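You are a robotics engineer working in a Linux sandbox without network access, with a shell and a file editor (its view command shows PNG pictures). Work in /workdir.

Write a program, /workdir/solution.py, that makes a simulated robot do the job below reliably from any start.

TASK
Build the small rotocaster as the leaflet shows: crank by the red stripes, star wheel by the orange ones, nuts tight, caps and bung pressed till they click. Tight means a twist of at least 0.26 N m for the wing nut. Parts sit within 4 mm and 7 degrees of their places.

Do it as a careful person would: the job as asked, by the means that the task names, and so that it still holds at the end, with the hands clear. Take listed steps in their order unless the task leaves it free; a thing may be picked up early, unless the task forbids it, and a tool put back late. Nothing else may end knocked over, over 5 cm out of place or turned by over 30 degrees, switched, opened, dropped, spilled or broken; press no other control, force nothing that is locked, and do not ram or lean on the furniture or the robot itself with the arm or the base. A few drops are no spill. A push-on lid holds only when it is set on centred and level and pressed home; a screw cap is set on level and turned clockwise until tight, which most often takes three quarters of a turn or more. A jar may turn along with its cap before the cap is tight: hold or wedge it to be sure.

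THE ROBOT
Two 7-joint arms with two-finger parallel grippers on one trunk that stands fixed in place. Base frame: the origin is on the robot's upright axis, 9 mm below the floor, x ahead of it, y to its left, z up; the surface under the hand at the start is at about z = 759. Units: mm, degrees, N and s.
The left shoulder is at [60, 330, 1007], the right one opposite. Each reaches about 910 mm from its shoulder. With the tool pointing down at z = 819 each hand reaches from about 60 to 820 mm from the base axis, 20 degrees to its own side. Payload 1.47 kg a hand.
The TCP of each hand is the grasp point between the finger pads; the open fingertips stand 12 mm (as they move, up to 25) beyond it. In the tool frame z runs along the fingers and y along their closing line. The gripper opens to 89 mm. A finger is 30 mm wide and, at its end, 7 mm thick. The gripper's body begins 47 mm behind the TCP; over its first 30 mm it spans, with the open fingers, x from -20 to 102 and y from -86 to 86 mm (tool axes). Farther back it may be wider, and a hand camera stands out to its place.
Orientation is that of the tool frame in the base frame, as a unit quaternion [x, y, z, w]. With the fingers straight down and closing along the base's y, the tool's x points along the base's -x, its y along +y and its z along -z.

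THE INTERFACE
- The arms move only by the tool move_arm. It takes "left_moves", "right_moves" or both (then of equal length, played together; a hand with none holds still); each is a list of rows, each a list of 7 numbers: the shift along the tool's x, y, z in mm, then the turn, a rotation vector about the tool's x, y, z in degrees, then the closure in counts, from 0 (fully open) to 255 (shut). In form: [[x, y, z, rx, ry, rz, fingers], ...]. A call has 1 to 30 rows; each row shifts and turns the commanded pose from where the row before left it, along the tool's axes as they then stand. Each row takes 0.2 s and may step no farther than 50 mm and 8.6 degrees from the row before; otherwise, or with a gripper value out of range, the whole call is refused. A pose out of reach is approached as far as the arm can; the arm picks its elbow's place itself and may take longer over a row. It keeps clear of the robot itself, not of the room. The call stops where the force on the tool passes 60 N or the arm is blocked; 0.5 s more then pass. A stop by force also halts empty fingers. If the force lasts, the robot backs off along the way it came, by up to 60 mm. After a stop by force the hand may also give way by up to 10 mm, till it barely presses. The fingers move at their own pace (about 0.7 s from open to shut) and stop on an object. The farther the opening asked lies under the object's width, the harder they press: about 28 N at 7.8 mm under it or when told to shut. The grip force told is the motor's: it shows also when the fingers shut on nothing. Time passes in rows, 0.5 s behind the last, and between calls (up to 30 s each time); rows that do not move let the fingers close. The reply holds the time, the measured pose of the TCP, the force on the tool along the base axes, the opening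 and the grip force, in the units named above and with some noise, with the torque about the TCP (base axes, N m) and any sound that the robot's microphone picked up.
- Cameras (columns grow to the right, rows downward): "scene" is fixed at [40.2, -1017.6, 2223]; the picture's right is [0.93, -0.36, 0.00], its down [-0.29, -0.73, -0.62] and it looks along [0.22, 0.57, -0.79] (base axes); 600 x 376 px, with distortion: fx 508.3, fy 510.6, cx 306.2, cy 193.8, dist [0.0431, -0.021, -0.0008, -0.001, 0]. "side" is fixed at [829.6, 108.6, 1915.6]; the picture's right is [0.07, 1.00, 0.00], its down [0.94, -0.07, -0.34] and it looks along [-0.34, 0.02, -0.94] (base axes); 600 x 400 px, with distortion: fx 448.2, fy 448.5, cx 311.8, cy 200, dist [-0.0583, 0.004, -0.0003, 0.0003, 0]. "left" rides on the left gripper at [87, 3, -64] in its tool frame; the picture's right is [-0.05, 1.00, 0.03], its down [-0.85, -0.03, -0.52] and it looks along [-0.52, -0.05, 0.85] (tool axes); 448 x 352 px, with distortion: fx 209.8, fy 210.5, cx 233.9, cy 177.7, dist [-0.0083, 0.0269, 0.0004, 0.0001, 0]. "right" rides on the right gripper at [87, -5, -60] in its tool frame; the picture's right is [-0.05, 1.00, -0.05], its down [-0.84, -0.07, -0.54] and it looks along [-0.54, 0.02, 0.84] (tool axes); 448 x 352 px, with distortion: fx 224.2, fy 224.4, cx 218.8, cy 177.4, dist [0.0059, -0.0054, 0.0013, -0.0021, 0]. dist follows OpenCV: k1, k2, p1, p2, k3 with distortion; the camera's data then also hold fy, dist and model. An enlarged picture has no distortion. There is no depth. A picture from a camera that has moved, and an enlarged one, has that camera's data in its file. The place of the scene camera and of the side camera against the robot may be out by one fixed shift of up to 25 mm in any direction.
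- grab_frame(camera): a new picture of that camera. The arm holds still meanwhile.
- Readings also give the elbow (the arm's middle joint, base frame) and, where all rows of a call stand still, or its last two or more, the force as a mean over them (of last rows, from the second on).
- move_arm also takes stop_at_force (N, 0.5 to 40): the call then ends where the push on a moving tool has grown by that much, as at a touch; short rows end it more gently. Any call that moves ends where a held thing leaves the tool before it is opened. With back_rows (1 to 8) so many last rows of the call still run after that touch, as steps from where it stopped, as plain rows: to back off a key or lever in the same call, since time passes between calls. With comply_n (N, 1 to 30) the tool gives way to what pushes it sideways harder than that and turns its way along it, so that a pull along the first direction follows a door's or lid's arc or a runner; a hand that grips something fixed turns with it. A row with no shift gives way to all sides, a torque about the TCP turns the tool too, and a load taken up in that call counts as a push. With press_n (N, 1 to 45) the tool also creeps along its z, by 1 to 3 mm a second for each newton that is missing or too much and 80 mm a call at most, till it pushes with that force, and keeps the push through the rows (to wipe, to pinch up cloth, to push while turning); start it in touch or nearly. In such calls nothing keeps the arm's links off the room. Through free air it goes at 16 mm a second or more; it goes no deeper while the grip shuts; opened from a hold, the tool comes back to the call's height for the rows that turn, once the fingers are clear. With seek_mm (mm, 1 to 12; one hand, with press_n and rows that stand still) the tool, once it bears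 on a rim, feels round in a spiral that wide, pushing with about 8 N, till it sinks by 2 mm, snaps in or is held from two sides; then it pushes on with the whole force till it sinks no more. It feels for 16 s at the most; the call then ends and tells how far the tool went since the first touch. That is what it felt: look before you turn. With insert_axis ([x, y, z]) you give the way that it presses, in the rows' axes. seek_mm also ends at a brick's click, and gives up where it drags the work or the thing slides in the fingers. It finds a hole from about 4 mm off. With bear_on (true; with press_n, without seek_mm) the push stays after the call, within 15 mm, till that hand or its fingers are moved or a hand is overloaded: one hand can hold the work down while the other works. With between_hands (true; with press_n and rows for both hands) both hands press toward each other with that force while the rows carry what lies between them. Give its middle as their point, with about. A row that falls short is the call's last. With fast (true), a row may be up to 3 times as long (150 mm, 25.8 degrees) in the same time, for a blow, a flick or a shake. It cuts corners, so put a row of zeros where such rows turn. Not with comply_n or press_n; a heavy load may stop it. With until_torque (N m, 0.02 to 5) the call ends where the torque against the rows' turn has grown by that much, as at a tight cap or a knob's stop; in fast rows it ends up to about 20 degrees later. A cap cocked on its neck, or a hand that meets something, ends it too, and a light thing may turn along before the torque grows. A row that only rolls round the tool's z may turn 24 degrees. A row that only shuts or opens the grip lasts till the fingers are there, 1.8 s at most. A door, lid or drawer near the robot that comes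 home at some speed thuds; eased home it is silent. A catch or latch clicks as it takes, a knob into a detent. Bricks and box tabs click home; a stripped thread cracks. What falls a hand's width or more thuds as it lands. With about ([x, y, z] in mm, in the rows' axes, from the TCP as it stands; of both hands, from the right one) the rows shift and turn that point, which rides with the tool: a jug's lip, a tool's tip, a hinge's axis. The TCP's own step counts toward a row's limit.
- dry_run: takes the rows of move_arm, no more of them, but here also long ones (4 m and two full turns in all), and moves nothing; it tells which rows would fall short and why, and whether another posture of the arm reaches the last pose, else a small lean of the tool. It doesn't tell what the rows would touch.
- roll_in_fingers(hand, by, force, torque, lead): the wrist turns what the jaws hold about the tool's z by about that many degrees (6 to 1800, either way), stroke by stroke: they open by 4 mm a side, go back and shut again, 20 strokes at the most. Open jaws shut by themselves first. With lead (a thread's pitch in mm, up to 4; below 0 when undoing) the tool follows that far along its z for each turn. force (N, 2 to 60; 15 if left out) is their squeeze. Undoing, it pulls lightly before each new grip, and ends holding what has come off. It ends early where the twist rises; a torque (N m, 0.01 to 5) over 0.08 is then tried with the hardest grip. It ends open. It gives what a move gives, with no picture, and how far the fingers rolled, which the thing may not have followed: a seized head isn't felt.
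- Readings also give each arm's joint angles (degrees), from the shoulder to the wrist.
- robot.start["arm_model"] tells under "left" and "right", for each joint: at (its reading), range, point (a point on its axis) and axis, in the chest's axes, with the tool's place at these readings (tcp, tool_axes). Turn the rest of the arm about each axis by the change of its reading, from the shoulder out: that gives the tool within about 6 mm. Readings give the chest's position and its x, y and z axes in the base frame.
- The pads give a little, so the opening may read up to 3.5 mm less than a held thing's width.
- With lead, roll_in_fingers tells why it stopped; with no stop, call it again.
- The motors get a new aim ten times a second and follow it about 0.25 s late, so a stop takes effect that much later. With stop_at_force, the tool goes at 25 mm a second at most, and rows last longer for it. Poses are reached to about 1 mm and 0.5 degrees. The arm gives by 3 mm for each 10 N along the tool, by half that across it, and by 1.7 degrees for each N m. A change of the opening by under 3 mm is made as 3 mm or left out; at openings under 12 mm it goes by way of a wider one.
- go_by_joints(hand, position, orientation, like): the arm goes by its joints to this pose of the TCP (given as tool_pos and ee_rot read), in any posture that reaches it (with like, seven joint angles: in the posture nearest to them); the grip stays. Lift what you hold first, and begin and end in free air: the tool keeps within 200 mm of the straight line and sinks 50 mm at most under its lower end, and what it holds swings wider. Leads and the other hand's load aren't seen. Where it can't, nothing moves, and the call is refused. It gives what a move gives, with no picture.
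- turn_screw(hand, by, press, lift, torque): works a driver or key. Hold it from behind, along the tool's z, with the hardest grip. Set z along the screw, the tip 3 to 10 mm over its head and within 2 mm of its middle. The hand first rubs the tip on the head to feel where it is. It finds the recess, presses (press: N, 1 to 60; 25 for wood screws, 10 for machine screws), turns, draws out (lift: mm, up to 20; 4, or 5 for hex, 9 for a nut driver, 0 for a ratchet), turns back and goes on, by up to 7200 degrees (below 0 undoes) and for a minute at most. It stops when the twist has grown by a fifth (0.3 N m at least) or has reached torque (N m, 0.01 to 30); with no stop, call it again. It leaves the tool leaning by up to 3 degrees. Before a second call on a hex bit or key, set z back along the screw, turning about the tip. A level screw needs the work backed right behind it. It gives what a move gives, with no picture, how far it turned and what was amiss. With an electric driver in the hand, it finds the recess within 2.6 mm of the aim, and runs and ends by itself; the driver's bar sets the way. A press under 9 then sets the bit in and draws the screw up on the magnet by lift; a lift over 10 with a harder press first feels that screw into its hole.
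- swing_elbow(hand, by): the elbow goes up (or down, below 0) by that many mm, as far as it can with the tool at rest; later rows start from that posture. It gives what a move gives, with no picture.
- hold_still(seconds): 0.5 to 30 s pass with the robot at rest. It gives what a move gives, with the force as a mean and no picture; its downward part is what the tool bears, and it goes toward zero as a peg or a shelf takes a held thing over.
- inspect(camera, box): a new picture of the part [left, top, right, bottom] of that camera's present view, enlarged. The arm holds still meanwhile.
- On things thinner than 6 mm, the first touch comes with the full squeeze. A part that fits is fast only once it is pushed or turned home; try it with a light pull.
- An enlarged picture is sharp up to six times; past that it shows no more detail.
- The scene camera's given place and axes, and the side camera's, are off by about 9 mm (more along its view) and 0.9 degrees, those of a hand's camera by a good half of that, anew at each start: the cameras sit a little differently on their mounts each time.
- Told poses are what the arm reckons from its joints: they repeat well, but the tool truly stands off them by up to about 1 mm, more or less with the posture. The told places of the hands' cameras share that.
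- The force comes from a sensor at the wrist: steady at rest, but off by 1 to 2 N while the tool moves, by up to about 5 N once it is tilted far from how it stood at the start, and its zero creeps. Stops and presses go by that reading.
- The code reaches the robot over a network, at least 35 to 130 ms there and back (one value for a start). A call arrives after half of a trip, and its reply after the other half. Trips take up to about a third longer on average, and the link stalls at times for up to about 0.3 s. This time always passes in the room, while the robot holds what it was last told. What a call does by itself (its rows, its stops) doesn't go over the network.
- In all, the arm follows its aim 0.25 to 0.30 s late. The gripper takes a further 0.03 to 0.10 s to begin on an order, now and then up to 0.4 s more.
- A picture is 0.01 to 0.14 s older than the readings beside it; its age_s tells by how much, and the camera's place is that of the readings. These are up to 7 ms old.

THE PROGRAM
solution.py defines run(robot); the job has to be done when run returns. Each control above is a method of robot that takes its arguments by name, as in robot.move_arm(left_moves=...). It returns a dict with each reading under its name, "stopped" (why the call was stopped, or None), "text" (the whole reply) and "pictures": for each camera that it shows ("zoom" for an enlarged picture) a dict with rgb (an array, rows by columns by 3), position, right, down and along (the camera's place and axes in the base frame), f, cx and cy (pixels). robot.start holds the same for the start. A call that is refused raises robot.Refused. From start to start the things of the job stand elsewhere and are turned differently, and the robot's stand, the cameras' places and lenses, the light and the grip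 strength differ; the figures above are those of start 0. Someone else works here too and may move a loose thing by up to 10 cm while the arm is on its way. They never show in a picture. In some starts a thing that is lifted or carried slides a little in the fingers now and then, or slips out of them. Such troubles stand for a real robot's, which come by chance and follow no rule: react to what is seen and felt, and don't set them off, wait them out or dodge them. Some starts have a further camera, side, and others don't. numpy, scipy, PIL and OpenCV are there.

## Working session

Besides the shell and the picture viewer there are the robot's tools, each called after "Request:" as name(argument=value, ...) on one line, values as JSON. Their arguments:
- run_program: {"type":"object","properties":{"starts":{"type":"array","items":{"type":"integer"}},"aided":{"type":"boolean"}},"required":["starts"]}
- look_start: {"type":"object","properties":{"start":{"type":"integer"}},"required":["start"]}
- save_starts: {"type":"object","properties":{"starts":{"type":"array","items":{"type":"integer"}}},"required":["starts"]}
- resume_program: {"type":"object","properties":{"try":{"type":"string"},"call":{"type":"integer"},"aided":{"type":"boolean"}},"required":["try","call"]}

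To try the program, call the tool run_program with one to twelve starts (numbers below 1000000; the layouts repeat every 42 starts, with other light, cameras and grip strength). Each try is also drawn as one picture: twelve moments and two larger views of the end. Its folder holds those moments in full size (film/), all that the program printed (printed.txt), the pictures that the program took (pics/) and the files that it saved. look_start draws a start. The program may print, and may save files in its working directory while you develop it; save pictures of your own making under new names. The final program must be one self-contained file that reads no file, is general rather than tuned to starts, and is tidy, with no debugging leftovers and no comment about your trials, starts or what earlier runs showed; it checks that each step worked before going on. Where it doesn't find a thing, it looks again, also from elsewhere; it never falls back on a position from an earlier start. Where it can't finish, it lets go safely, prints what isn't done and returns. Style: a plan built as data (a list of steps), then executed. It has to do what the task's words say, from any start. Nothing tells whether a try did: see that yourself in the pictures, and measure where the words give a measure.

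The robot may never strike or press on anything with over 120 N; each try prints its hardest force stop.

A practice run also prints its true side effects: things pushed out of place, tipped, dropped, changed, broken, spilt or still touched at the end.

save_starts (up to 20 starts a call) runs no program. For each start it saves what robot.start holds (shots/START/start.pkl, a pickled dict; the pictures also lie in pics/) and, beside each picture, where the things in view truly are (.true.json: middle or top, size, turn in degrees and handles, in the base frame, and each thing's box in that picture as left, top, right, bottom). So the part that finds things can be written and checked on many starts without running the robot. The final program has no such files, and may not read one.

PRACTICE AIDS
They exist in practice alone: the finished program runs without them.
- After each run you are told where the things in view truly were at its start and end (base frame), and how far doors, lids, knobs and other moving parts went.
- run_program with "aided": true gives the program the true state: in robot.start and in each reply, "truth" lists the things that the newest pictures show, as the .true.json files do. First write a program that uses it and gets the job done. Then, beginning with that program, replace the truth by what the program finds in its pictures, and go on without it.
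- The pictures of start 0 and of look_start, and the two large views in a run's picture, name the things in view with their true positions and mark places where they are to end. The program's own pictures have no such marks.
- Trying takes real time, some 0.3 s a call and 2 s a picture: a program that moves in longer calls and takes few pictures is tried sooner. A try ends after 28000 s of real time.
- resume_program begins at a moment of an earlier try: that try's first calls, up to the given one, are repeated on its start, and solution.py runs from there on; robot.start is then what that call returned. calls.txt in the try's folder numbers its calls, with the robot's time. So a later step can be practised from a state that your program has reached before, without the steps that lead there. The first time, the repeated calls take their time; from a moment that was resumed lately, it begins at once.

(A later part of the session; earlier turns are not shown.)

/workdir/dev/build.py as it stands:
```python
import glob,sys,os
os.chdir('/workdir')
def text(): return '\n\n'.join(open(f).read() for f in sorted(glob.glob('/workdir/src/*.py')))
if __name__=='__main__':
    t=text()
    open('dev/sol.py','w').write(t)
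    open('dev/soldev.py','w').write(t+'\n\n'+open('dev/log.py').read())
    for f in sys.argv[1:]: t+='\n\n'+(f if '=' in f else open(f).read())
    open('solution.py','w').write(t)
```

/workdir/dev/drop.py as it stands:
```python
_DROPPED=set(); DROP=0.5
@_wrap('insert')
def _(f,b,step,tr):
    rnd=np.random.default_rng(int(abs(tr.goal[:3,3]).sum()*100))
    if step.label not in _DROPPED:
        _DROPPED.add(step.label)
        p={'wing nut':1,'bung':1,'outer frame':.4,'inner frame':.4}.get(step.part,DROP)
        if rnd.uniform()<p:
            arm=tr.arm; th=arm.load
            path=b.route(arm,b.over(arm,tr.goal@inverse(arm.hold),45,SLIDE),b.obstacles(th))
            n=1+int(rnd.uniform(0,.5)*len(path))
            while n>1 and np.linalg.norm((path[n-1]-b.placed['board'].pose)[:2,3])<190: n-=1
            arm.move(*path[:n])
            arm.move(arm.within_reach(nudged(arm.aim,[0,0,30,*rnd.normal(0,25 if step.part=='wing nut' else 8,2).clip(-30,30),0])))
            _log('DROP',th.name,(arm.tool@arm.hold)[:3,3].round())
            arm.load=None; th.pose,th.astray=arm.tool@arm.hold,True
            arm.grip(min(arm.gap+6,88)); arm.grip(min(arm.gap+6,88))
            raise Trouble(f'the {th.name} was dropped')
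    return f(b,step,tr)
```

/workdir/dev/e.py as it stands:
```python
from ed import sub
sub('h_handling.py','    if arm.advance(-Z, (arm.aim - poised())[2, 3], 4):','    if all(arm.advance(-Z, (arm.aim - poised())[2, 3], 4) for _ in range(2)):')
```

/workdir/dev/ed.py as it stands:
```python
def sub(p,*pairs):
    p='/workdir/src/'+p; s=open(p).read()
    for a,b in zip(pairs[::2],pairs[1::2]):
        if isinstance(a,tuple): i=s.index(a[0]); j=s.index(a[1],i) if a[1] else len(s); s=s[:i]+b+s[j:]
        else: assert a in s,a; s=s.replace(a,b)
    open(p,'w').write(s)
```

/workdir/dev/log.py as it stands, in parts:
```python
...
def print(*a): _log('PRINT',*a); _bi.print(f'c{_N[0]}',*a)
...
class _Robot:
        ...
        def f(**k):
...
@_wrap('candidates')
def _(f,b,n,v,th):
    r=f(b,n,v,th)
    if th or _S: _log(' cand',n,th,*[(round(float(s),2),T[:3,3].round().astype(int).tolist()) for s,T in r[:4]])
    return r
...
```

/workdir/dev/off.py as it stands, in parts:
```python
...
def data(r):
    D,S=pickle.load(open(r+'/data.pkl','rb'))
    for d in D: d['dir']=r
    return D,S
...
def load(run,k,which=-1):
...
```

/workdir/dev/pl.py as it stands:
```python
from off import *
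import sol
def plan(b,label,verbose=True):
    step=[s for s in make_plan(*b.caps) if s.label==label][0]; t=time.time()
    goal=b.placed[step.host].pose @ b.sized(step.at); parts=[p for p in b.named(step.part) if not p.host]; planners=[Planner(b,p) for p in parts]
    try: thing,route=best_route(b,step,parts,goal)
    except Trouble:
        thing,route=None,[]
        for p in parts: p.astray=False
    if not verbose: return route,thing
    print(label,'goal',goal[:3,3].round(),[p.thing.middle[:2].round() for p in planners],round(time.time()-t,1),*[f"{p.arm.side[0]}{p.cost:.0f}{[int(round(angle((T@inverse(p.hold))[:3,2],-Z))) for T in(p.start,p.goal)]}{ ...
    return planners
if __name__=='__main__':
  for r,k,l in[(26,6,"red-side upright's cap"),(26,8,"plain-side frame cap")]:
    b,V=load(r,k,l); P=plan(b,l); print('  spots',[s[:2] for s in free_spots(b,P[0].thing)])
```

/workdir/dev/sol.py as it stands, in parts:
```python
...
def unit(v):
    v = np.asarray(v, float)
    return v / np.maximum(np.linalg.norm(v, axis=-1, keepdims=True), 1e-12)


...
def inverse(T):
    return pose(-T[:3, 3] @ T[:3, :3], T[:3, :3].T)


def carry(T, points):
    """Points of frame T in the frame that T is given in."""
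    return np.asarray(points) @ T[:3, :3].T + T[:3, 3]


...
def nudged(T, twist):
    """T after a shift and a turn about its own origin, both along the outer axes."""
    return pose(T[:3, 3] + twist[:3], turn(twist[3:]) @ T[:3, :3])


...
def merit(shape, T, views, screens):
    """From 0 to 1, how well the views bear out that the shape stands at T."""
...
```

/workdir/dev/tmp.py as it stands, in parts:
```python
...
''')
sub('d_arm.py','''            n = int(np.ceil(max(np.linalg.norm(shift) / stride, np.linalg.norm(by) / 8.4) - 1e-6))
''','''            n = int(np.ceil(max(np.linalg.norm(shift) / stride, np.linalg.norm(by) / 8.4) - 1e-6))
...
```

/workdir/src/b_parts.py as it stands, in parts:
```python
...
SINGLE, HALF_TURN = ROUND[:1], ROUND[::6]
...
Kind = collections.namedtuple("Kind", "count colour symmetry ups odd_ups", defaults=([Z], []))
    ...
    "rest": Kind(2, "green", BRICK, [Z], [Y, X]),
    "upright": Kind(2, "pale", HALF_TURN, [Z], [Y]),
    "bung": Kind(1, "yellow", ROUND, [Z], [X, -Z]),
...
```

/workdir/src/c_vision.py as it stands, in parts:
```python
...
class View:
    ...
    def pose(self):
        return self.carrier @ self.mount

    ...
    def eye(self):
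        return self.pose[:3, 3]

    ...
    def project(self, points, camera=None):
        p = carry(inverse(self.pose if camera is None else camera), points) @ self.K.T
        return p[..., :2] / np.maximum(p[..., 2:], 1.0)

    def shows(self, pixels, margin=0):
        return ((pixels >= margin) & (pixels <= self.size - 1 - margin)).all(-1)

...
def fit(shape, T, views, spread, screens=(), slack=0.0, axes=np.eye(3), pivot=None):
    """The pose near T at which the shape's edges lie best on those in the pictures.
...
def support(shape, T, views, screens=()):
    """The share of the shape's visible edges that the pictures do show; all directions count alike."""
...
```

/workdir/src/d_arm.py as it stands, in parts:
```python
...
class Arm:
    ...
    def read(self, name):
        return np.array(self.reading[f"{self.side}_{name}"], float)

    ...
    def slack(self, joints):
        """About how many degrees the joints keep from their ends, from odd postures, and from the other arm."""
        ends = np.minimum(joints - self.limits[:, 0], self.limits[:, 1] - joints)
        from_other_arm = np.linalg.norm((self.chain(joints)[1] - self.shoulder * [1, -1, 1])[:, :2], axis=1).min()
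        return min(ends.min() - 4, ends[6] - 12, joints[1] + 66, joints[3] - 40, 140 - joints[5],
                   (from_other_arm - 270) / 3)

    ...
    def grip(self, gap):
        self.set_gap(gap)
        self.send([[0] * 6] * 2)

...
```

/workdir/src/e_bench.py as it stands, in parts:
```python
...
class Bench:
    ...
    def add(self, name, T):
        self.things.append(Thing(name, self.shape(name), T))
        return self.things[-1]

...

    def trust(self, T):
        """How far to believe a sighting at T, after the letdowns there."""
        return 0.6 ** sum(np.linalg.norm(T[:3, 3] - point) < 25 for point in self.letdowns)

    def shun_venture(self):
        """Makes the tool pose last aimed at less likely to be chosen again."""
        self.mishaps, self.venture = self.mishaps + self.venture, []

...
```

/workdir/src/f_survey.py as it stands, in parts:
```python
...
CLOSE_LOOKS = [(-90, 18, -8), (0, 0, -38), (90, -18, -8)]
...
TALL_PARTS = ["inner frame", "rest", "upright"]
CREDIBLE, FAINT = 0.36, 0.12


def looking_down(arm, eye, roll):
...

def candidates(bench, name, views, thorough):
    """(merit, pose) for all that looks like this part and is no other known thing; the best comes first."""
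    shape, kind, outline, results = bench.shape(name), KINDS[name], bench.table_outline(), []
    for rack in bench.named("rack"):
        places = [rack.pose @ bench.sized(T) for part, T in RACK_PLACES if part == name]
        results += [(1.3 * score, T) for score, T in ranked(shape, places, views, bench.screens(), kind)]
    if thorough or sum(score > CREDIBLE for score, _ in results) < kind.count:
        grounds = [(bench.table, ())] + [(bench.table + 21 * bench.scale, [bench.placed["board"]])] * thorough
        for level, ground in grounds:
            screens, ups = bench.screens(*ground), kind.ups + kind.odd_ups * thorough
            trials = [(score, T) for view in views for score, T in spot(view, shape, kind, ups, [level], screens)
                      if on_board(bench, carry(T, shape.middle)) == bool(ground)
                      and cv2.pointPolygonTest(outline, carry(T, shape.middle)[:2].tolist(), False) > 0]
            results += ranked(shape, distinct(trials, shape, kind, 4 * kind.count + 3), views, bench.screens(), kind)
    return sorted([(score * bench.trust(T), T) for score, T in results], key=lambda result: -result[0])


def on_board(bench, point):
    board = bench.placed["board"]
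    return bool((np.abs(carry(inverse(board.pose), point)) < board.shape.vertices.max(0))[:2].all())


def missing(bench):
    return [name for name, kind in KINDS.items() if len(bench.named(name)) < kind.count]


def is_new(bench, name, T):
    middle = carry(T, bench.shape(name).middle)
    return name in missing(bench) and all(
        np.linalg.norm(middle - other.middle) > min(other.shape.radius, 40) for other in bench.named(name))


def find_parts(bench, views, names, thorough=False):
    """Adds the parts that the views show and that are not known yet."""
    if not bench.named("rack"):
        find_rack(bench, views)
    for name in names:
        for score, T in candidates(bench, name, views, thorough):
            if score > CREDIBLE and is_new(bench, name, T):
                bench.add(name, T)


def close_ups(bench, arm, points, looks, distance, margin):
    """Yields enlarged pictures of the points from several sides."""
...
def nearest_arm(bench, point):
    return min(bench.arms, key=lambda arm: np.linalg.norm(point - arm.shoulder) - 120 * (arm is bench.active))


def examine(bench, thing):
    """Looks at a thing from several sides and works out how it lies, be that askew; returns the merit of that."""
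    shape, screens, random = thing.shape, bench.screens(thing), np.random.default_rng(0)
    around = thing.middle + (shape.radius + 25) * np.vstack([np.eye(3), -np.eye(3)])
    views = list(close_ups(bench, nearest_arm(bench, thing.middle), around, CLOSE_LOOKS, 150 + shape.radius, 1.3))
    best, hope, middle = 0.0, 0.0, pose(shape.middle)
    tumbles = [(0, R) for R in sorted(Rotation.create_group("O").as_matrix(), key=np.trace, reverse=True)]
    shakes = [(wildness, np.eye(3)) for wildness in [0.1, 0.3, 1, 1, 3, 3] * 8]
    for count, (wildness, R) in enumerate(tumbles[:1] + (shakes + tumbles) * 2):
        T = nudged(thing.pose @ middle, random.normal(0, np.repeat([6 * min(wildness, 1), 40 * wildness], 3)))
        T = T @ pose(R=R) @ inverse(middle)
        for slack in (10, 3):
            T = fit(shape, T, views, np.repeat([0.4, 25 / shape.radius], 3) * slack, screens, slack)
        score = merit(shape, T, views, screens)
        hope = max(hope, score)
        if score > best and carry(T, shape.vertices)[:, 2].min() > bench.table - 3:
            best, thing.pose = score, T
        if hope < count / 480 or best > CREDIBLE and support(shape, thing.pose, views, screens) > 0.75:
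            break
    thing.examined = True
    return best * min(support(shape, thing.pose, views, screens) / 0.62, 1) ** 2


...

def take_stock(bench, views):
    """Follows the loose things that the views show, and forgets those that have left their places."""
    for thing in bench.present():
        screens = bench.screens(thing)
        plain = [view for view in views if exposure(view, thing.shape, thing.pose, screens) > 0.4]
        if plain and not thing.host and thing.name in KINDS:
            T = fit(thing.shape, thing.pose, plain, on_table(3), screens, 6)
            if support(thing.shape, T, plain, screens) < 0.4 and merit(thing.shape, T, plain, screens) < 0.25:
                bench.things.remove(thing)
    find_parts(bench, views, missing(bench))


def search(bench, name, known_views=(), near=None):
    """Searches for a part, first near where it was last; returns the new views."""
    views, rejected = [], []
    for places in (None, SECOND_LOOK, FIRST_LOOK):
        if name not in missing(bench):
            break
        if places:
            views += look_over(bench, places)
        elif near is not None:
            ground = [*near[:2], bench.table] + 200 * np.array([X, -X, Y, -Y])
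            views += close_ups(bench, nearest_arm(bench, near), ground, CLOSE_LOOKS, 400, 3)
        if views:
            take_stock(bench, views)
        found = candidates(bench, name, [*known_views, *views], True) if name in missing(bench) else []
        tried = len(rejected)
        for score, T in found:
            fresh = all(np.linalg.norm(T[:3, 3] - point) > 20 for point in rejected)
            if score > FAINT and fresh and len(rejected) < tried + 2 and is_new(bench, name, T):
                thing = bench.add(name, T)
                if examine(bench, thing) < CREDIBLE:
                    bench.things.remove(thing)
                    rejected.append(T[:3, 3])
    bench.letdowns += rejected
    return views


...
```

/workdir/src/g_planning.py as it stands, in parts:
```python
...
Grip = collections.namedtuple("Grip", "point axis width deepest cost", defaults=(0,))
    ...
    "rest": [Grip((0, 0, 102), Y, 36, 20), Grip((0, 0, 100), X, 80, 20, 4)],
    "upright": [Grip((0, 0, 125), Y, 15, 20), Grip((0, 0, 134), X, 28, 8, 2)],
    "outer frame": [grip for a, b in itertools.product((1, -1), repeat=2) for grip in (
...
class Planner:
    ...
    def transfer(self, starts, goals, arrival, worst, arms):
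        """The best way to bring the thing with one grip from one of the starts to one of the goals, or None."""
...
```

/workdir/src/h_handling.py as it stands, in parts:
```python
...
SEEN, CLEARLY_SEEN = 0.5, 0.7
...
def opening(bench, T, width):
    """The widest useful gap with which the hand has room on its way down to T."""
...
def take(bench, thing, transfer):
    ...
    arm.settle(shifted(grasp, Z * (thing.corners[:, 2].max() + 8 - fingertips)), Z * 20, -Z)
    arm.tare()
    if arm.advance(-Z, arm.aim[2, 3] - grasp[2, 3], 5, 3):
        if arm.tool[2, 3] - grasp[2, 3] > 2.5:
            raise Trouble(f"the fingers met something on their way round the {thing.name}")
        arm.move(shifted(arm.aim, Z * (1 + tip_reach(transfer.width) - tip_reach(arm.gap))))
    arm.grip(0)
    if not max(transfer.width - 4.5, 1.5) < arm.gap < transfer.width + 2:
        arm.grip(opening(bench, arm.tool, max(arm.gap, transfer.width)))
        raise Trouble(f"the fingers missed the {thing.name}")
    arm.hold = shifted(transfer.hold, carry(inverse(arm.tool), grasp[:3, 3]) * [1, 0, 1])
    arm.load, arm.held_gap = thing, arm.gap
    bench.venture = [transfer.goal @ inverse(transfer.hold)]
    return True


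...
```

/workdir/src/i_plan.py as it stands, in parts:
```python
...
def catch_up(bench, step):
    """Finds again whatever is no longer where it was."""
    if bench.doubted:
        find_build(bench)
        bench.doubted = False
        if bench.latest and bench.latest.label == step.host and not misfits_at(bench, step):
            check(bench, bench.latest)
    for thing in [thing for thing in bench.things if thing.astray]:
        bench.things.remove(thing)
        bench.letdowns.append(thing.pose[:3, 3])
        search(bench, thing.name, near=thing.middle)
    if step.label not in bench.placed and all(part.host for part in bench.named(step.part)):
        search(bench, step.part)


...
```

View /tmp/s.png

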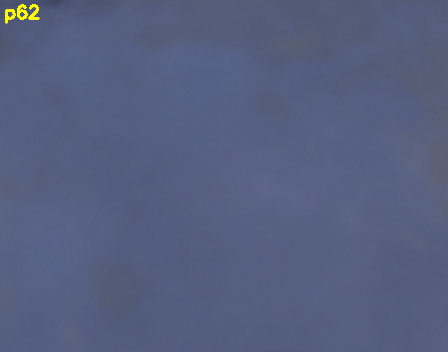

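```bash
cd /workdir/dev && python3 - <<'E'
from ed import sub
sub('f_survey.py',
('def examine(bench, thing):','    thing.examined = True'),'''def guesses(thing):
    """Yields poses round the thing's own, which may be bettered meanwhile: on each of its faces, and shaken."""
    random, middle = np.random.default_rng(0), pose(thing.shape.middle)
    for _ in range(3):
        yield from [thing.pose @ middle @ pose(R=R) @ inverse(middle) for R in TUMBLES]
        for wildness in [0.1, 0.3, 1, 1, 3, 3] * 6:
            shake = random.normal(0, np.repeat([6 * min(wildness, 1), 40 * wildness], 3))
            yield nudged(thing.pose @ middle, shake) @ inverse(middle)


def examine(bench, thing):
    """Looks at a thing from several sides and works out how it lies, be that askew; returns the merit of that."""
    shape, screens, best, hope = thing.shape, bench.screens(thing), 0.0, 0.05
    around = thing.middle + (shape.radius + 25) * np.vstack([np.eye(3), -np.eye(3)])
    views = list(close_ups(bench, nearest_arm(bench, thing.middle), around, CLOSE_LOOKS, 150 + shape.radius, 1.3))
    for count, T in enumerate(guesses(thing), 1):
        for slack in (10, 3):
            T = fit(shape, T, views, np.repeat([0.4, 25 / shape.radius], 3) * slack, screens, slack)
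        score = merit(shape, T, views, screens)
        hope = max(hope, score)
        if score > best and carry(T, shape.vertices)[:, 2].min() > bench.table - 3:
            best, thing.pose = score, T
        if hope < count / 480 or (count >= len(TUMBLES) and best > CREDIBLE
                                  and support(shape, thing.pose, views, screens) > 0.75):
            break
''',
'''CREDIBLE, FAINT = 0.36, 0.12
''','''CREDIBLE, FAINT = 0.36, 0.12
TUMBLES = sorted(Rotation.create_group("O").as_matrix(), key=np.trace, reverse=True)
''',
'''    return sorted([(score * bench.trust(T), T) for score, T in results], key=lambda result: -result[0])


def on_board(bench, point):
    board = bench.placed["board"]
    return bool((np.abs(carry(inverse(board.pose), point)) < board.shape.vertices.max(0))[:2].all())
''','''    return sorted([(score * trust(bench, carry(T, shape.middle)), T) for score, T in results],
                  key=lambda result: -result[0])


def on_board(bench, point):
    board = bench.placed["board"]
    return bool((np.abs(carry(inverse(board.pose), point)) < board.shape.vertices.max(0))[:2].all())


def trust(bench, point):
    """How far to believe that a part lies there: less among the board's many edges, and after each letdown."""
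    return 0.6 ** (on_board(bench, point) + sum(np.linalg.norm(point - other) < 25 for other in bench.letdowns))
''',
'''def find_parts(bench, views, names, thorough=False):''','''def find_parts(bench, views, names):''',
'''candidates(bench, name, views, thorough):
            if score > CREDIBLE''','''candidates(bench, name, views):
            if score > CREDIBLE''',
'''def candidates(bench, name, views, thorough):''','''def candidates(bench, name, views, thorough=False):''',
'''def take_stock(bench, views):
    """Follows the loose things that the views show, and forgets those that have left their places."""''',
'''def take_stock(bench, views, sought=None):
    """Follows the loose things that the views show to have left their places, but for the sought ones."""''',
'''    find_parts(bench, views, missing(bench))
''','''    find_parts(bench, views, [name for name in missing(bench) if name != sought])
''',
('''            take_stock(bench, views)
        found =''','''    bench.letdowns += rejected'''),'''            take_stock(bench, views, name)
        found = candidates(bench, name, [*known_views, *views], thorough=True)
        tried = len(rejected)
        for score, T in found:
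            middle = carry(T, bench.shape(name).middle)
            fresh = all(np.linalg.norm(middle - point) > 20 for point in rejected)
            if score > FAINT and fresh and len(rejected) < tried + 2 and is_new(bench, name, T):
                thing = bench.add(name, T)
                if examine(bench, thing) > CREDIBLE * (1.4 if on_board(bench, middle) else 1):
                    continue
                thing.pose, thing.examined = T, False
                if score < CREDIBLE:
                    bench.things.remove(thing)
                    rejected.append(middle)
''')
sub('e_bench.py',('    def trust(self, T):','    def shun_venture'),'')
sub('i_plan.py','bench.letdowns.append(thing.pose[:3, 3])','bench.letdowns.append(thing.middle)')
sub('d_arm.py','''joints[1] + 66, joints[3] - 40, 140 - joints[5],
                   (from''','''joints[1] + 66, 62 - abs(joints[2]), joints[3] - 40, 140 - joints[5],
                   (from''')
sub('b_parts.py','''"upright": Kind(2, "pale", HALF_TURN, [Z], [Y]),''','''"upright": Kind(2, "pale", HALF_TURN, [Z], [Y, unit([6, 0, -1])]),''')
sub('g_planning.py','''Grip((0, 0, 134), X, 28, 8, 2)],''','''Grip((0, 0, 134), X, 28, 8, 2), Grip((0, 0, 30), X, 60, 5.5, 5)],''')
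sub('h_handling.py','''    screens = bench.screens(thing)
    T = fit(thing.shape, thing.pose, [view], spread, screens, slack)
''','''    if thing not in bench.placed.values() and not view.shows(view.project(thing.middle), 20):
        return thing.pose, SEEN
    screens = bench.screens(thing)
    T = fit(thing.shape, thing.pose, [view], spread, screens, slack)
''',
'''        arm.grip(opening(bench, arm.tool, max(arm.gap, transfer.width)))
''','''        thing.astray, thing.examined = arm.gap < 1.5, False
        arm.grip(opening(bench, arm.tool, max(arm.gap, transfer.width)))
''')
E
sed -i 's/^def _(f,b,n,v,th):\n    r=f(b,n,v,th)//' log.py; python3 - <<'E'
s=open('/workdir/dev/log.py').read()
s=s.replace("def _(f,b,n,v,th):\n    r=f(b,n,v,th)\n","def _(f,b,n,v,thorough=False):\n    th=thorough; r=f(b,n,v,th)\n")
open('/workdir/dev/log.py','w').write(s)
E
cd .. && python3 dev/build.py && grep -n "def shows" -A4 src/c_vision.py && cd dev && cat > ex.py <<'E'
from off import *
import re
def cases(run,k):
    for m in re.finditer(r'c(\d+) p(\d+)\]  examine ([a-z ]+) ([\d.]+) ',open(f'/workdir/runs/{run:03d}_start{k}/log.txt').read()): yield int(m[1]),int(m[2]),m[3],float(m[4])
def redo(run,k,calls=None):
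    b,V=load(run,k); D,S=data(f'/workdir/runs/{run:03d}_start{k}')
    for c,p,name,old in cases(run,k):
        if calls and c not in calls: continue
        T0=[f for f in D[p-1]['fits'] if f[0]==name][0][1]
        vs=[V[i] for i in range(p-3,p) if D[i]['gap']<1 and any(n==name and np.allclose(T,T0) for n,T in D[i]['things'])]
        b.things=[]; 
        for n,T in D[p-1]['things']:
            t=b.add(n,T)
            if n==name and np.allclose(T,T0): th=t
        sol.close_ups=lambda *a:vs; t=time.time()
        r=sol.examine(b,th); print(run,k,c,name,len(vs),old,'->',round(r,2),th.middle.round(1),th.pose[2,:3],round(time.time()-t),'s',flush=True)
if __name__=='__main__':
    for a in sys.argv[1:]:
        r,k,*c=map(int,a.split(':')); redo(r,k,c)
E
(python3 ex.py 31:50:440:452:769 32:43:701:719:737 31:46 > /tmp/a.txt 2>&1 & python3 ex.py 32:53:156:299 32:54:97:155:202 32:47:303 31:48 > /tmp/b.txt 2>&1; wait); cat /tmp/a.txt /tmp/b.txt
```

```text
41:    def shows(self, pixels, margin=0):
42-        return ((pixels >= margin) & (pixels <= self.size - 1 - margin)).all(-1)
43-
44-    def rays(self, pixels):
45-        pixels = np.asarray(pixels, float)
31 50 440 black cap 2 0.0 -> 0.76 [ 425.6 -130.8  762.8] [ 0.    0.01 -1.  ] 2 s
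31 50 452 black cap 2 0.74 -> 0.74 [ 425.5 -131.   763.1] [-0. -0. -1.] 2 s
31 50 769 black cap 3 0.65 -> 0.26 [ 659.8 -143.3  806.6] [0.68 0.49 0.54] 29 s
32 43 701 black cap 2 0.07 -> 0.54 [ 355.4 -134.8  768.1] [ 0. -0. -1.] 20 s
32 43 719 black cap 2 0.13 -> 0.57 [ 355.3 -134.5  768.4] [-0.    0.01 -1.  ] 2 s
32 43 737 black cap 2 0.55 -> 0.54 [ 355.2 -134.7  768.3] [-0.  0. -1.] 20 s
31 46 451 black cap 3 0.5 -> 0.53 [526.5 248.7 904.5] [-0.01 -0.13  0.99] 5 s
32 53 156 rest 3 0.78 -> 0.78 [696.3 209.6 771. ] [-0. -1. -0.] 4 s
32 53 299 upright 3 0.15 -> 0.12 [ 556.2 -411.7  829.3] [ 0.08 -0.31  0.95] 19 s
32 54 97 peg 2 0.52 -> 0.52 [ 285.7 -271.7  765. ] [ 0.  0. -1.] 2 s
32 54 155 peg 3 0.41 -> 0.41 [ 265.2 -225.6  748.4] [ 0.13  0.99 -0.01] 3 s
32 54 202 peg 2 0.43 -> 0.44 [ 450.4 -247.2  768.3] [-0.17  0.99 -0.  ] 16 s
32 47 303 upright 2 0.73 -> 0.73 [ 462.8 -279.6  760.6] [-0. -1. -0.] 2 s
31 48 589 crank 3 0.61 -> 0.62 [ 281.1 -580.2  760.1] [ 0.   -0.01  1.  ] 23 s
```

```bash
cd /workdir/dev && cat > t.py <<'E'
from pl import *
b,V=load(32,53,286)
for t in list(b.things):
    if t.astray: b.things.remove(t)
r=candidates(b,'upright',V[61:64],True); print([(round(s,2),carry(T,b.shape('upright').middle).round(),T[2,:3]) for s,T in r[:3]])
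b.add('upright',r[0][1]); plan(b,'plain-side upright')
for k in(47,55):
    b,V=load(32,k,'plain-side upright'); plan(b,'plain-side upright')
b,V=load(32,53,143)
for t in list(b.things):
    if t.astray: b.things.remove(t)
r=candidates(b,'rest',V[39:42],True); b.add('rest',r[0][1]); plan(b,'plain-side rest')
E
(python3 t.py > /tmp/a.txt 2>&1; timeout 400 python3 plan_all.py 31:42 31:44 31:46 31:48 31:49 31:50 31:51 31:52 >> /tmp/a.txt 2>&1 ) & timeout 560 python3 plan_all.py 31:14 31:17 32:43 32:45 32:47 32:53 32:54 32:55 28:16 28:18 15 19 > /tmp/b.txt 2>&1; wait; cat /tmp/a.txt /tmp/b.txt
```

```text
[(np.float64(0.64), array([ 537., -438.,  779.]), array([ 0.99, -0.  , -0.16])), (np.float64(0.31), array([ 536., -439.,  779.]), array([ 0.99,  0.  , -0.16])), (np.float64(0.24), array([ 556., -411.,  779.]), array([ 0.99,  0.  , -0.16]))]
plain-side upright goal [629.  17. 762.] [array([ 537., -438.])] 0.3 r20[39, 60][629.  17.]
plain-side upright goal [557. 190. 762.] [array([ 463., -280.])] 2.4
plain-side upright goal [633. -74. 756.] [array([ 952., -307.])] 1.5
plain-side rest goal [482. -26. 762.] [array([697., 210.])] 0.4 l21[37, 53][482. -26.]
31:42 37 blu:r2>r25(60,30)>l2[12s] bla:l2>l22(52,38)[13s] bla:r22(52,38)[1s] win:r0>l2[0s]
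31:44 35 blu:r2>l21(38,52)[12s] blu:r21(38,52)[1s] bla:r22(52,38)[1s] cra:r3(8,8)>l1[2s] sta:r25(37,52)>r3[13s]
31:46 39 upr:r15(45,45)[1s] blu:l23(45,45)[2s] blu:l27(60,30)>l2[6s] bla:r2>l22(52,38)[12s] bla:r24(53,38)[1s] sta:r10(30,30)[7s] win:r0>l1[0s]
31:48 59 bla:r2>r27(60,30)>l2[26s] bla:r2>r20(37,52)[6s] blu:l9(22,23)>l21(52,38)[12s] blu:r3>r25(52,38)[6s] win:r6(15,15)>r1[1s]
31:49 43 blu:l2>r26(60,30)>l2[21s] blu:r21(30,60)[1s] bla:r26(45,45)[2s] bla:r2>l22(52,38)[6s] cra:r1>l5(15,15)[2s] win:r0>l1[1s] win:r3(8,8)>l1[1s]
31:50 33 blu:r21(30,60)[1s] blu:r2>l21(38,52)[8s] bla:r4>r25(60,30)>r2[13s]
31:51 37 blu:l27(52,38)[2s] blu:l2>l23(60,30)[7s] bla:r2>l22(60,30)[12s] bla:r21(53,38)[1s] bat:r10(15,15)[3s]
31:52 46 upr:r28(52,52)[5s] bla:r3>r28(60,30)>l2[25s] bla:r21(37,52)[1s] blu:r25(45,45)[1s] blu:r2>l24(52,38)[6s]
31:14 43 bla:r21(38,52)[2s] bla:r2>l21(38,52)[7s] blu:r2>r22(52,38)[13s] blu:r7(7,8)>r26(60,30)>r1[13s]
31:17 34 blu:r40(60,30)>r4(15,15)[10s] blu:r2>r20(38,52)[7s] bla:r21(52,38)[1s] bla:r2>l22(52,38)[6s]
32:43 37 bla:r4>r25(60,30)>l2[14s] blu:r23(60,30)>r1[12s] blu:r21(53,38)[1s]
32:45 40 bla:r3>r27(60,30)>l2[23s] bla:l23(30,60)[1s] blu:r27(60,30)>r2[6s] win:r11[1s]
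32:47 31 blu:r21(30,60)[1s] blu:r2>l21(37,53)[7s] bla:r24(53,38)[1s] bla:r2>l25(60,30)>l2[12s] cra:r10(23,22)[1s]
32:53 35 blu:r27(30,60)[1s] blu:r8(15,15)>r25(60,30)>r2(8,8)[13s] bla:r21(52,38)[1s] sta:r3(15,15)>l3[13s]
32:54 34 out:l1(8,8)>l1[6s] bla:r21(52,38)[1s] blu:r24(53,38)[1s] blu:r32(45,45)[3s]
32:55 48 bla:r2>l20(38,52)[15s] bla:r2>r21(38,52)[7s] blu:r2>r21(60,30)[6s] cra:r1>l1[3s] sta:r11(30,30)[9s] win:r18[0s]
28:16 29 blu:r2>r21(60,30)[13s] blu:r2>l22(52,38)[7s]
28:18 28 blu:r21(45,45)[2s] blu:r7(7,8)>l20(38,52)[7s] bla:r2>r24(60,30)>r1[12s]
15 24 blu:r21(30,60)[1s] bla:r2>l22(52,38)[11s] bla:r38(45,45)[6s]
19 22 blu:r21(38,52)[1s] blu:r2>l21(37,52)[8s] bla:r2>l23(52,38)[6s]
```

```bash
cd /workdir/dev && python3 - <<'E'
from ed import sub
sub('g_planning.py','''Grip((0, 0, 134), X, 28, 8, 2), Grip((0, 0, 30), X, 60, 5.5, 5)],''','''Grip((0, 0, 134), X, 28, 8, 2),
                Grip((0, 0, 30), X, 60, 5.5, 5), Grip((0, 0, 95), X, 46.5, 5.5, 12)],''')
s=open('drop.py').read()
s=s.replace("p={'wing nut':1,'bung':1,'outer frame':.4,'inner frame':.4}.get(step.part,DROP)","p={'wing nut':.8,'bung':1,'outer frame':.3,'inner frame':.5,'blue cap':0,'black cap':0,'peg':0,'rest':0,'upright':0}.get(step.part,DROP)").replace("[0,0,30,","[0,0,10 if step.part=='wing nut' else 1,").replace("else 8,2","else 2,2")
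open('drop.py','w').write(s)
E
cd .. && python3 dev/build.py dev/log.py dev/drop.py "_LIMIT=14000" && cd dev && python3 t.py | sed -n 3p
```

```text
plain-side upright goal [557. 190. 762.] [array([ 463., -280.])] 12.1 r21[15, 15][267.  28.] l22[37, 53][557. 190.]
```

Request:
run_program(starts=[56,57,58,59,60,61])

```text
start 56: the program ran to its end; ended at 2788 s after 1653 calls; force stops 0; side effects: none; picture: runs/033_start56/film.png
truly, at the start (base frame, mm): caster base board middle [545.0, -109.0, 768.0], turned -85.0 degrees; upright middle [720.0, -404.0, 824.0], turned 168.0 degrees; frame rest middle [473.0, 396.0, 805.0], turned -35.0 degrees; upright middle [707.0, -461.0, 824.0], turned 168.0 degrees; frame rest middle [593.0, 290.0, 805.0], turned 75.0 degrees; striker peg middle [333.0, -370.0, 770.0], turned -2.0 degrees; outer frame middle [816.0, 367.0, 760.0], turned 65.0 degrees; inner frame middle [398.0, 235.0, 781.0], turned 179.0 degrees; star wheel middle [598.0, -478.0, 768.0], turned -19.0 degrees; crank middle [440.0, -686.0, 755.0], turned -42.0 degrees; lower mould half middle [326.0, -225.0, 760.0], turned 145.0 degrees; upper mould half middle [386.0, -524.0, 757.0], turned -73.0 degrees; clamp batten middle [436.0, -394.0, 752.0], turned 165.0 degrees; black bearing cap middle [299.0, -411.0, 753.0], turned 118.0 degrees; black bearing cap middle [496.0, -463.0, 753.0], turned -41.0 degrees; blue bearing cap middle [619.0, -401.0, 753.0], turned 130.0 degrees
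truly, at the end (base frame, mm): caster base board middle [545.0, -109.0, 768.0], turned -85.0 degrees; upright middle [534.0, 19.0, 825.0], turned -175.0 degrees; frame rest middle [479.0, -114.0, 814.0], turned 95.0 degrees; upright middle [556.0, -236.0, 825.0], turned -175.0 degrees; frame rest middle [613.0, -103.0, 814.0], turned 95.0 degrees; striker peg middle [548.0, -130.0, 777.0], turned -85.0 degrees; outer frame middle [546.0, -118.0, 886.0], turned -85.0 degrees; inner frame middle [536.0, -108.0, 906.0], turned -85.0 degrees; star wheel middle [448.0, -116.0, 890.0], turned 95.0 degrees; crank middle [533.0, -276.0, 888.0], turned -85.0 degrees; lower mould half middle [546.0, -107.0, 891.0], turned -85.0 degrees; upper mould half middle [546.0, -107.0, 911.0], turned 95.0 degrees; clamp batten middle [546.0, -107.0, 926.0], turned -86.0 degrees; black bearing cap middle [556.0, -236.0, 897.0], turned -174.0 degrees; black bearing cap middle [534.0, 19.0, 897.0], turned 5.0 degrees; blue bearing cap middle [468.0, -114.0, 897.0], turned 95.0 degrees
c264 inner frame: the inner frame was dropped
c598 crank: the crank was dropped
c639 crank: the crank isn't where it was
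c836 first wing nut: the wing nut was dropped
c864 first wing nut: the wing nut has slipped out of the fingers
c1040 second wing nut: the wing nut was dropped
c1065 second wing nut: the wing nut has slipped out of the fingers
c1307 bung: the bung was dropped
c1430 bung: no bung lies so that it can be taken
c1474 bung: no bung lies so that it can be taken
c1518 bung: no bung lies so that it can be taken
c1562 bung: no bung lies so that it can be taken
c1606 bung: no bung lies so that it can be taken
c1650 bung: no bung lies so that it can be taken
c1653 Not done: bung
c1653 real 3368 cpu 386 pics 378

start 57: the program ran to its end; ended at 2016 s after 1137 calls; force stops 0; side effects: none; picture: runs/033_start57/film.png
truly, at the start (base frame, mm): caster base board middle [539.0, -41.0, 778.0], turned -173.0 degrees; upright middle [704.0, -262.0, 839.0], turned -168.0 degrees; frame rest middle [352.0, 432.0, 818.0], turned -16.0 degrees; upright middle [717.0, -325.0, 839.0], turned -168.0 degrees; frame rest middle [453.0, 538.0, 818.0], turned -142.0 degrees; striker peg middle [455.0, -192.0, 780.0], turned 136.0 degrees; outer frame middle [780.0, 340.0, 770.0], turned 11.0 degrees; inner frame middle [357.0, 255.0, 792.0], turned -72.0 degrees; star wheel middle [641.0, -391.0, 778.0], turned 0.0 degrees; crank middle [451.0, -584.0, 765.0], turned -90.0 degrees; lower mould half middle [691.0, -581.0, 769.0], turned 73.0 degrees; upper mould half middle [464.0, -392.0, 767.0], turned -54.0 degrees; clamp batten middle [325.0, -134.0, 760.0], turned 96.0 degrees; black bearing cap middle [329.0, -360.0, 763.0], turned -141.0 degrees; black bearing cap middle [551.0, -224.0, 763.0], turned -120.0 degrees; blue bearing cap middle [467.0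, -306.0, 763.0], turned -176.0 degrees
truly, at the end (base frame, mm): caster base board middle [539.0, -41.0, 778.0], turned -173.0 degrees; upright middle [402.0, -58.0, 840.0], turned -83.0 degrees; frame rest middle [548.0, -113.0, 827.0], turned 7.0 degrees; upright middle [675.0, -24.0, 840.0], turned -83.0 degrees; frame rest middle [530.0, 30.0, 827.0], turned -173.0 degrees; striker peg middle [516.0, -44.0, 787.0], turned 64.0 degrees; outer frame middle [529.0, -43.0, 905.0], turned -173.0 degrees; inner frame middle [539.0, -31.0, 927.0], turned -173.0 degrees; star wheel middle [528.0, 61.0, 909.0], turned -173.0 degrees; crank middle [358.0, -36.0, 907.0], turned -173.0 degrees; lower mould half middle [712.0, -375.0, 797.0], turned 110.0 degrees; upper mould half middle [464.0, -392.0, 767.0], turned -54.0 degrees; clamp batten middle [325.0, -134.0, 760.0], turned 96.0 degrees; black bearing cap middle [675.0, -24.0, 917.0], turned 97.0 degrees; black bearing cap middle [402.0, -58.0, 917.0], turned 97.0 degrees; blue bearing cap middle [550.0, -123.0, 917.0], turned -172.0 degrees
c288 inner frame: the inner frame was dropped
c643 plain-side frame cap: the blue cap doesn't sit in its place
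c771 lower mould: the lower mould was dropped
c907 lower mould: no lower mould lies so that it can be taken
c951 lower mould: no lower mould lies so that it can be taken
c995 lower mould: no lower mould lies so that it can be taken
c1039 lower mould: no lower mould lies so that it can be taken
c1090 lower mould: no lower mould lies so that it can be taken
c1134 lower mould: no lower mould lies so that it can be taken
c1137 Not done: lower mould, upper mould, batten, first wing nut, second wing nut, bung
c1137 real 2051 cpu 411 pics 308

start 58: the program ran to its end; ended at 1038 s after 585 calls; force stops 0; side effects: none; picture: runs/033_start58/film.png
truly, at the start (base frame, mm): caster base board middle [494.0, 109.0, 772.0], turned -2.0 degrees; upright middle [698.0, -180.0, 831.0], turned -169.0 degrees; frame rest middle [277.0, 487.0, 811.0], turned 45.0 degrees; upright middle [710.0, -241.0, 831.0], turned -169.0 degrees; frame rest middle [353.0, 622.0, 811.0], turned -88.0 degrees; striker peg middle [713.0, -436.0, 774.0], turned -109.0 degrees; outer frame middle [635.0, 527.0, 764.0], turned -96.0 degrees; inner frame middle [391.0, 361.0, 785.0], turned -85.0 degrees; star wheel middle [629.0, -412.0, 772.0], turned -118.0 degrees; crank middle [444.0, -233.0, 759.0], turned 163.0 degrees; lower mould half middle [501.0, -455.0, 763.0], turned -145.0 degrees; upper mould half middle [563.0, -131.0, 761.0], turned -132.0 degrees; clamp batten middle [412.0, -319.0, 754.0], turned 172.0 degrees; black bearing cap middle [601.0, -388.0, 760.0], turned 100.0 degrees; black bearing cap middle [530.0, -278.0, 760.0], turned -120.0 degrees; blue bearing cap middle [380.0, -257.0, 756.0], turned 152.0 degrees
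truly, at the end (base frame, mm): caster base board middle [494.0, 109.0, 772.0], turned -2.0 degrees; upright middle [359.0, 113.0, 832.0], turned -92.0 degrees; frame rest middle [497.0, 179.0, 820.0], turned -2.0 degrees; upright middle [630.0, 103.0, 833.0], turned -92.0 degrees; frame rest middle [492.0, 38.0, 820.0], turned 178.0 degrees; striker peg middle [517.0, 108.0, 781.0], turned -107.0 degrees; outer frame middle [508.0, 106.0, 897.0], turned -3.0 degrees; inner frame middle [566.0, 243.0, 848.0], turned -9.0 degrees; star wheel middle [629.0, -412.0, 772.0], turned -118.0 degrees; crank middle [444.0, -233.0, 759.0], turned 163.0 degrees; lower mould half middle [501.0, -455.0, 763.0], turned -145.0 degrees; upper mould half middle [563.0, -131.0, 761.0], turned -132.0 degrees; clamp batten middle [412.0, -319.0, 754.0], turned 172.0 degrees; black bearing cap middle [601.0, -388.0, 760.0], turned 100.0 degrees; black bearing cap middle [530.0, -278.0, 760.0], turned -120.0 degrees; blue bearing cap middle [380.0, -257.0, 756.0], turned 152.0 degrees
c268 inner frame: the inner frame was dropped
c362 inner frame: no inner frame lies so that it can be taken
c406 inner frame: no inner frame lies so that it can be taken
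c450 inner frame: no inner frame lies so that it can be taken
c494 inner frame: no inner frame lies so that it can be taken
c538 inner frame: no inner frame lies so that it can be taken
c582 inner frame: no inner frame lies so that it can be taken
c585 Not done: inner frame, red-side upright's cap, plain-side upright's cap, orange-side frame cap, plain-side frame cap, crank, star wheel, lower mould, upper mould, batten, first wing nut, second wing nut, bung
c585 real 1071 cpu 183 pics 206

start 59: the program ran to its end; ended at 3118 s after 1714 calls; force stops 0; side effects: none; picture: runs/033_start59/film.png
truly, at the start (base frame, mm): caster base board middle [603.0, -72.0, 773.0], turned -5.0 degrees; upright middle [742.0, -258.0, 830.0], turned -167.0 degrees; frame rest middle [486.0, 505.0, 810.0], turned -100.0 degrees; upright middle [755.0, -316.0, 830.0], turned -167.0 degrees; frame rest middle [314.0, 436.0, 810.0], turned 60.0 degrees; striker peg middle [490.0, -666.0, 775.0], turned -164.0 degrees; outer frame middle [663.0, 307.0, 766.0], turned -85.0 degrees; inner frame middle [446.0, 275.0, 786.0], turned -178.0 degrees; star wheel middle [700.0, -487.0, 773.0], turned -82.0 degrees; crank middle [378.0, -624.0, 761.0], turned 38.0 degrees; lower mould half middle [516.0, -573.0, 765.0], turned -63.0 degrees; upper mould half middle [539.0, -408.0, 763.0], turned -153.0 degrees; clamp batten middle [360.0, -55.0, 757.0], turned -139.0 degrees; blue bearing cap middle [639.0, -469.0, 759.0], turned -70.0 degrees; blue bearing cap middle [603.0, -268.0, 759.0], turned 150.0 degrees; black bearing cap middle [650.0, -549.0, 759.0], turned -37.0 degrees
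truly, at the end (base frame, mm): caster base board middle [603.0, -72.0, 773.0], turned -5.0 degrees; upright middle [475.0, -62.0, 831.0], turned 85.0 degrees; frame rest middle [597.0, -139.0, 819.0], turned -5.0 degrees; upright middle [731.0, -83.0, 831.0], turned -95.0 degrees; frame rest middle [609.0, -6.0, 819.0], turned 175.0 degrees; striker peg middle [625.0, -74.0, 782.0], turned -173.0 degrees; outer frame middle [613.0, -73.0, 892.0], turned -5.0 degrees; inner frame middle [601.0, -82.0, 912.0], turned -5.0 degrees; star wheel middle [594.0, -169.0, 895.0], turned 175.0 degrees; crank middle [767.0, -113.0, 894.0], turned -5.0 degrees; lower mould half middle [603.0, -72.0, 897.0], turned -5.0 degrees; upper mould half middle [602.0, -72.0, 916.0], turned -6.0 degrees; clamp batten middle [602.0, -72.0, 932.0], turned 174.0 degrees; blue bearing cap middle [731.0, -83.0, 903.0], turned 86.0 degrees; blue bearing cap middle [475.0, -62.0, 903.0], turned 86.0 degrees; black bearing cap middle [596.0, -149.0, 903.0], turned 175.0 degrees
c568 crank: the crank was dropped
c604 crank: the crank isn't where it was
c709 star wheel: the star wheel was dropped
c894 upper mould: the upper mould was dropped
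c1074 second wing nut: the wing nut was dropped
c1102 second wing nut: the wing nut isn't where it was
c1389 bung: the bung was dropped
c1491 bung: no bung lies so that it can be taken
c1535 bung: no bung lies so that it can be taken
c1579 bung: no bung lies so that it can be taken
c1623 bung: no bung lies so that it can be taken
c1667 bung: no bung lies so that it can be taken
c1711 bung: no bung lies so that it can be taken
c1714 Not done: bung
c1714 real 3684 cpu 427 pics 415

start 60: the program ran to its end; ended at 2347 s after 1350 calls; force stops 0; side effects: rc nut0 on the floor; picture: runs/033_start60/film.png
truly, at the start (base frame, mm): caster base board middle [534.0, -38.0, 773.0], turned -91.0 degrees; upright middle [746.0, -306.0, 835.0], turned 176.0 degrees; frame rest middle [367.0, 429.0, 814.0], turned -60.0 degrees; upright middle [741.0, -371.0, 835.0], turned 176.0 degrees; frame rest middle [512.0, 434.0, 814.0], turned -149.0 degrees; striker peg middle [292.0, -554.0, 775.0], turned -42.0 degrees; outer frame middle [724.0, 431.0, 765.0], turned 147.0 degrees; inner frame middle [439.0, 269.0, 787.0], turned 4.0 degrees; star wheel middle [601.0, -427.0, 773.0], turned 126.0 degrees; crank middle [387.0, -657.0, 759.0], turned 96.0 degrees; lower mould half middle [385.0, -518.0, 764.0], turned -66.0 degrees; upper mould half middle [440.0, -397.0, 761.0], turned -150.0 degrees; clamp batten middle [298.0, -190.0, 755.0], turned 127.0 degrees; blue bearing cap middle [602.0, -345.0, 757.0], turned 16.0 degrees; blue bearing cap middle [288.0, -319.0, 757.0], turned -132.0 degrees; black bearing cap middle [599.0, -280.0, 760.0], turned -70.0 degrees
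truly, at the end (base frame, mm): caster base board middle [534.0, -38.0, 773.0], turned -91.0 degrees; upright middle [535.0, 103.0, 836.0], turned 179.0 degrees; frame rest middle [461.0, -37.0, 823.0], turned 89.0 degrees; upright middle [533.0, -178.0, 836.0], turned 179.0 degrees; frame rest middle [607.0, -38.0, 823.0], turned -90.0 degrees; striker peg middle [534.0, -61.0, 782.0], turned -139.0 degrees; outer frame middle [534.0, -47.0, 903.0], turned -91.0 degrees; inner frame middle [524.0, -36.0, 925.0], turned -91.0 degrees; star wheel middle [429.0, -35.0, 906.0], turned -91.0 degrees; crank middle [504.0, -220.0, 905.0], turned -91.0 degrees; lower mould half middle [536.0, -36.0, 908.0], turned -91.0 degrees; upper mould half middle [536.0, -36.0, 930.0], turned 89.0 degrees; clamp batten middle [537.0, -35.0, 947.0], turned 89.0 degrees; blue bearing cap middle [533.0, -178.0, 915.0], turned 180.0 degrees; blue bearing cap middle [535.0, 103.0, 915.0], turned -1.0 degrees; black bearing cap middle [450.0, -35.0, 915.0], turned -91.0 degrees
c632 lower mould: the lower mould was dropped
c697 upper mould: the upper mould was dropped
c757 batten: the batten was dropped
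c816 first wing nut: the wing nut was dropped
c1064 second wing nut: no wing nut lies so that it can be taken
c1108 second wing nut: no wing nut lies so that it can be taken
c1158 second wing nut: no wing nut lies so that it can be taken
c1209 second wing nut: no wing nut lies so that it can be taken
c1253 second wing nut: no wing nut lies so that it can be taken
c1297 second wing nut: no wing nut lies so that it can be taken
c1347 second wing nut: no wing nut lies so that it can be taken
c1350 Not done: second wing nut, first wing nut, bung
c1350 real 2598 cpu 425 pics 359

start 61: the program ran to its end; ended at 2812 s after 1650 calls; force stops 0; side effects: none; picture: runs/033_start61/film.png
truly, at the start (base frame, mm): caster base board middle [490.0, 44.0, 768.0], turned -82.0 degrees; upright middle [684.0, -152.0, 826.0], turned 178.0 degrees; frame rest middle [370.0, 548.0, 806.0], turned 116.0 degrees; upright middle [682.0, -213.0, 826.0], turned 178.0 degrees; frame rest middle [707.0, 296.0, 806.0], turned -137.0 degrees; striker peg middle [671.0, -495.0, 770.0], turned -104.0 degrees; outer frame middle [807.0, 475.0, 760.0], turned 139.0 degrees; inner frame middle [350.0, 377.0, 781.0], turned 76.0 degrees; star wheel middle [597.0, -311.0, 768.0], turned -134.0 degrees; crank middle [348.0, -471.0, 755.0], turned -52.0 degrees; lower mould half middle [575.0, -489.0, 760.0], turned -102.0 degrees; upper mould half middle [324.0, 40.0, 757.0], turned -61.0 degrees; clamp batten middle [339.0, -280.0, 751.0], turned -67.0 degrees; blue bearing cap middle [325.0, -142.0, 753.0], turned -88.0 degrees; blue bearing cap middle [494.0, -431.0, 753.0], turned -133.0 degrees; black bearing cap middle [335.0, -38.0, 753.0], turned 61.0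 degrees
truly, at the end (base frame, mm): caster base board middle [491.0, 44.0, 768.0], turned -82.0 degrees; upright middle [509.0, -86.0, 827.0], turned -172.0 degrees; frame rest middle [423.0, 35.0, 815.0], turned -82.0 degrees; upright middle [471.0, 174.0, 827.0], turned 8.0 degrees; frame rest middle [559.0, 54.0, 815.0], turned 98.0 degrees; striker peg middle [494.0, 21.0, 777.0], turned 148.0 degrees; outer frame middle [492.0, 35.0, 890.0], turned -82.0 degrees; inner frame middle [481.0, 44.0, 910.0], turned -82.0 degrees; star wheel middle [392.0, 31.0, 893.0], turned 98.0 degrees; crank middle [489.0, -129.0, 892.0], turned -82.0 degrees; lower mould half middle [492.0, 45.0, 895.0], turned -82.0 degrees; upper mould half middle [492.0, 45.0, 915.0], turned 99.0 degrees; clamp batten middle [491.0, 46.0, 931.0], turned 99.0 degrees; blue bearing cap middle [471.0, 174.0, 901.0], turned 9.0 degrees; blue bearing cap middle [509.0, -86.0, 901.0], turned -173.0 degrees; black bearing cap middle [568.0, 57.0, 901.0], turned -82.0 degrees
c272 inner frame: the inner frame was dropped
c641 star wheel: the star wheel was dropped
c699 lower mould: the lower mould was dropped
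c790 batten: the batten was dropped
c846 first wing nut: the wing nut was dropped
c1012 second wing nut: the wing nut was dropped
c1050 second wing nut: the wing nut isn't where it was
c1069 second wing nut: the wing nut isn't where it was
c1306 bung: the bung was dropped
c1426 bung: no bung lies so that it can be taken
c1470 bung: no bung lies so that it can be taken
c1514 bung: no bung lies so that it can be taken
c1558 bung: no bung lies so that it can be taken
c1602 bung: no bung lies so that it can be taken
c1646 bung: no bung lies so that it can be taken
c1649 Not done: bung
c1649 real 3471 cpu 359 pics 371
```

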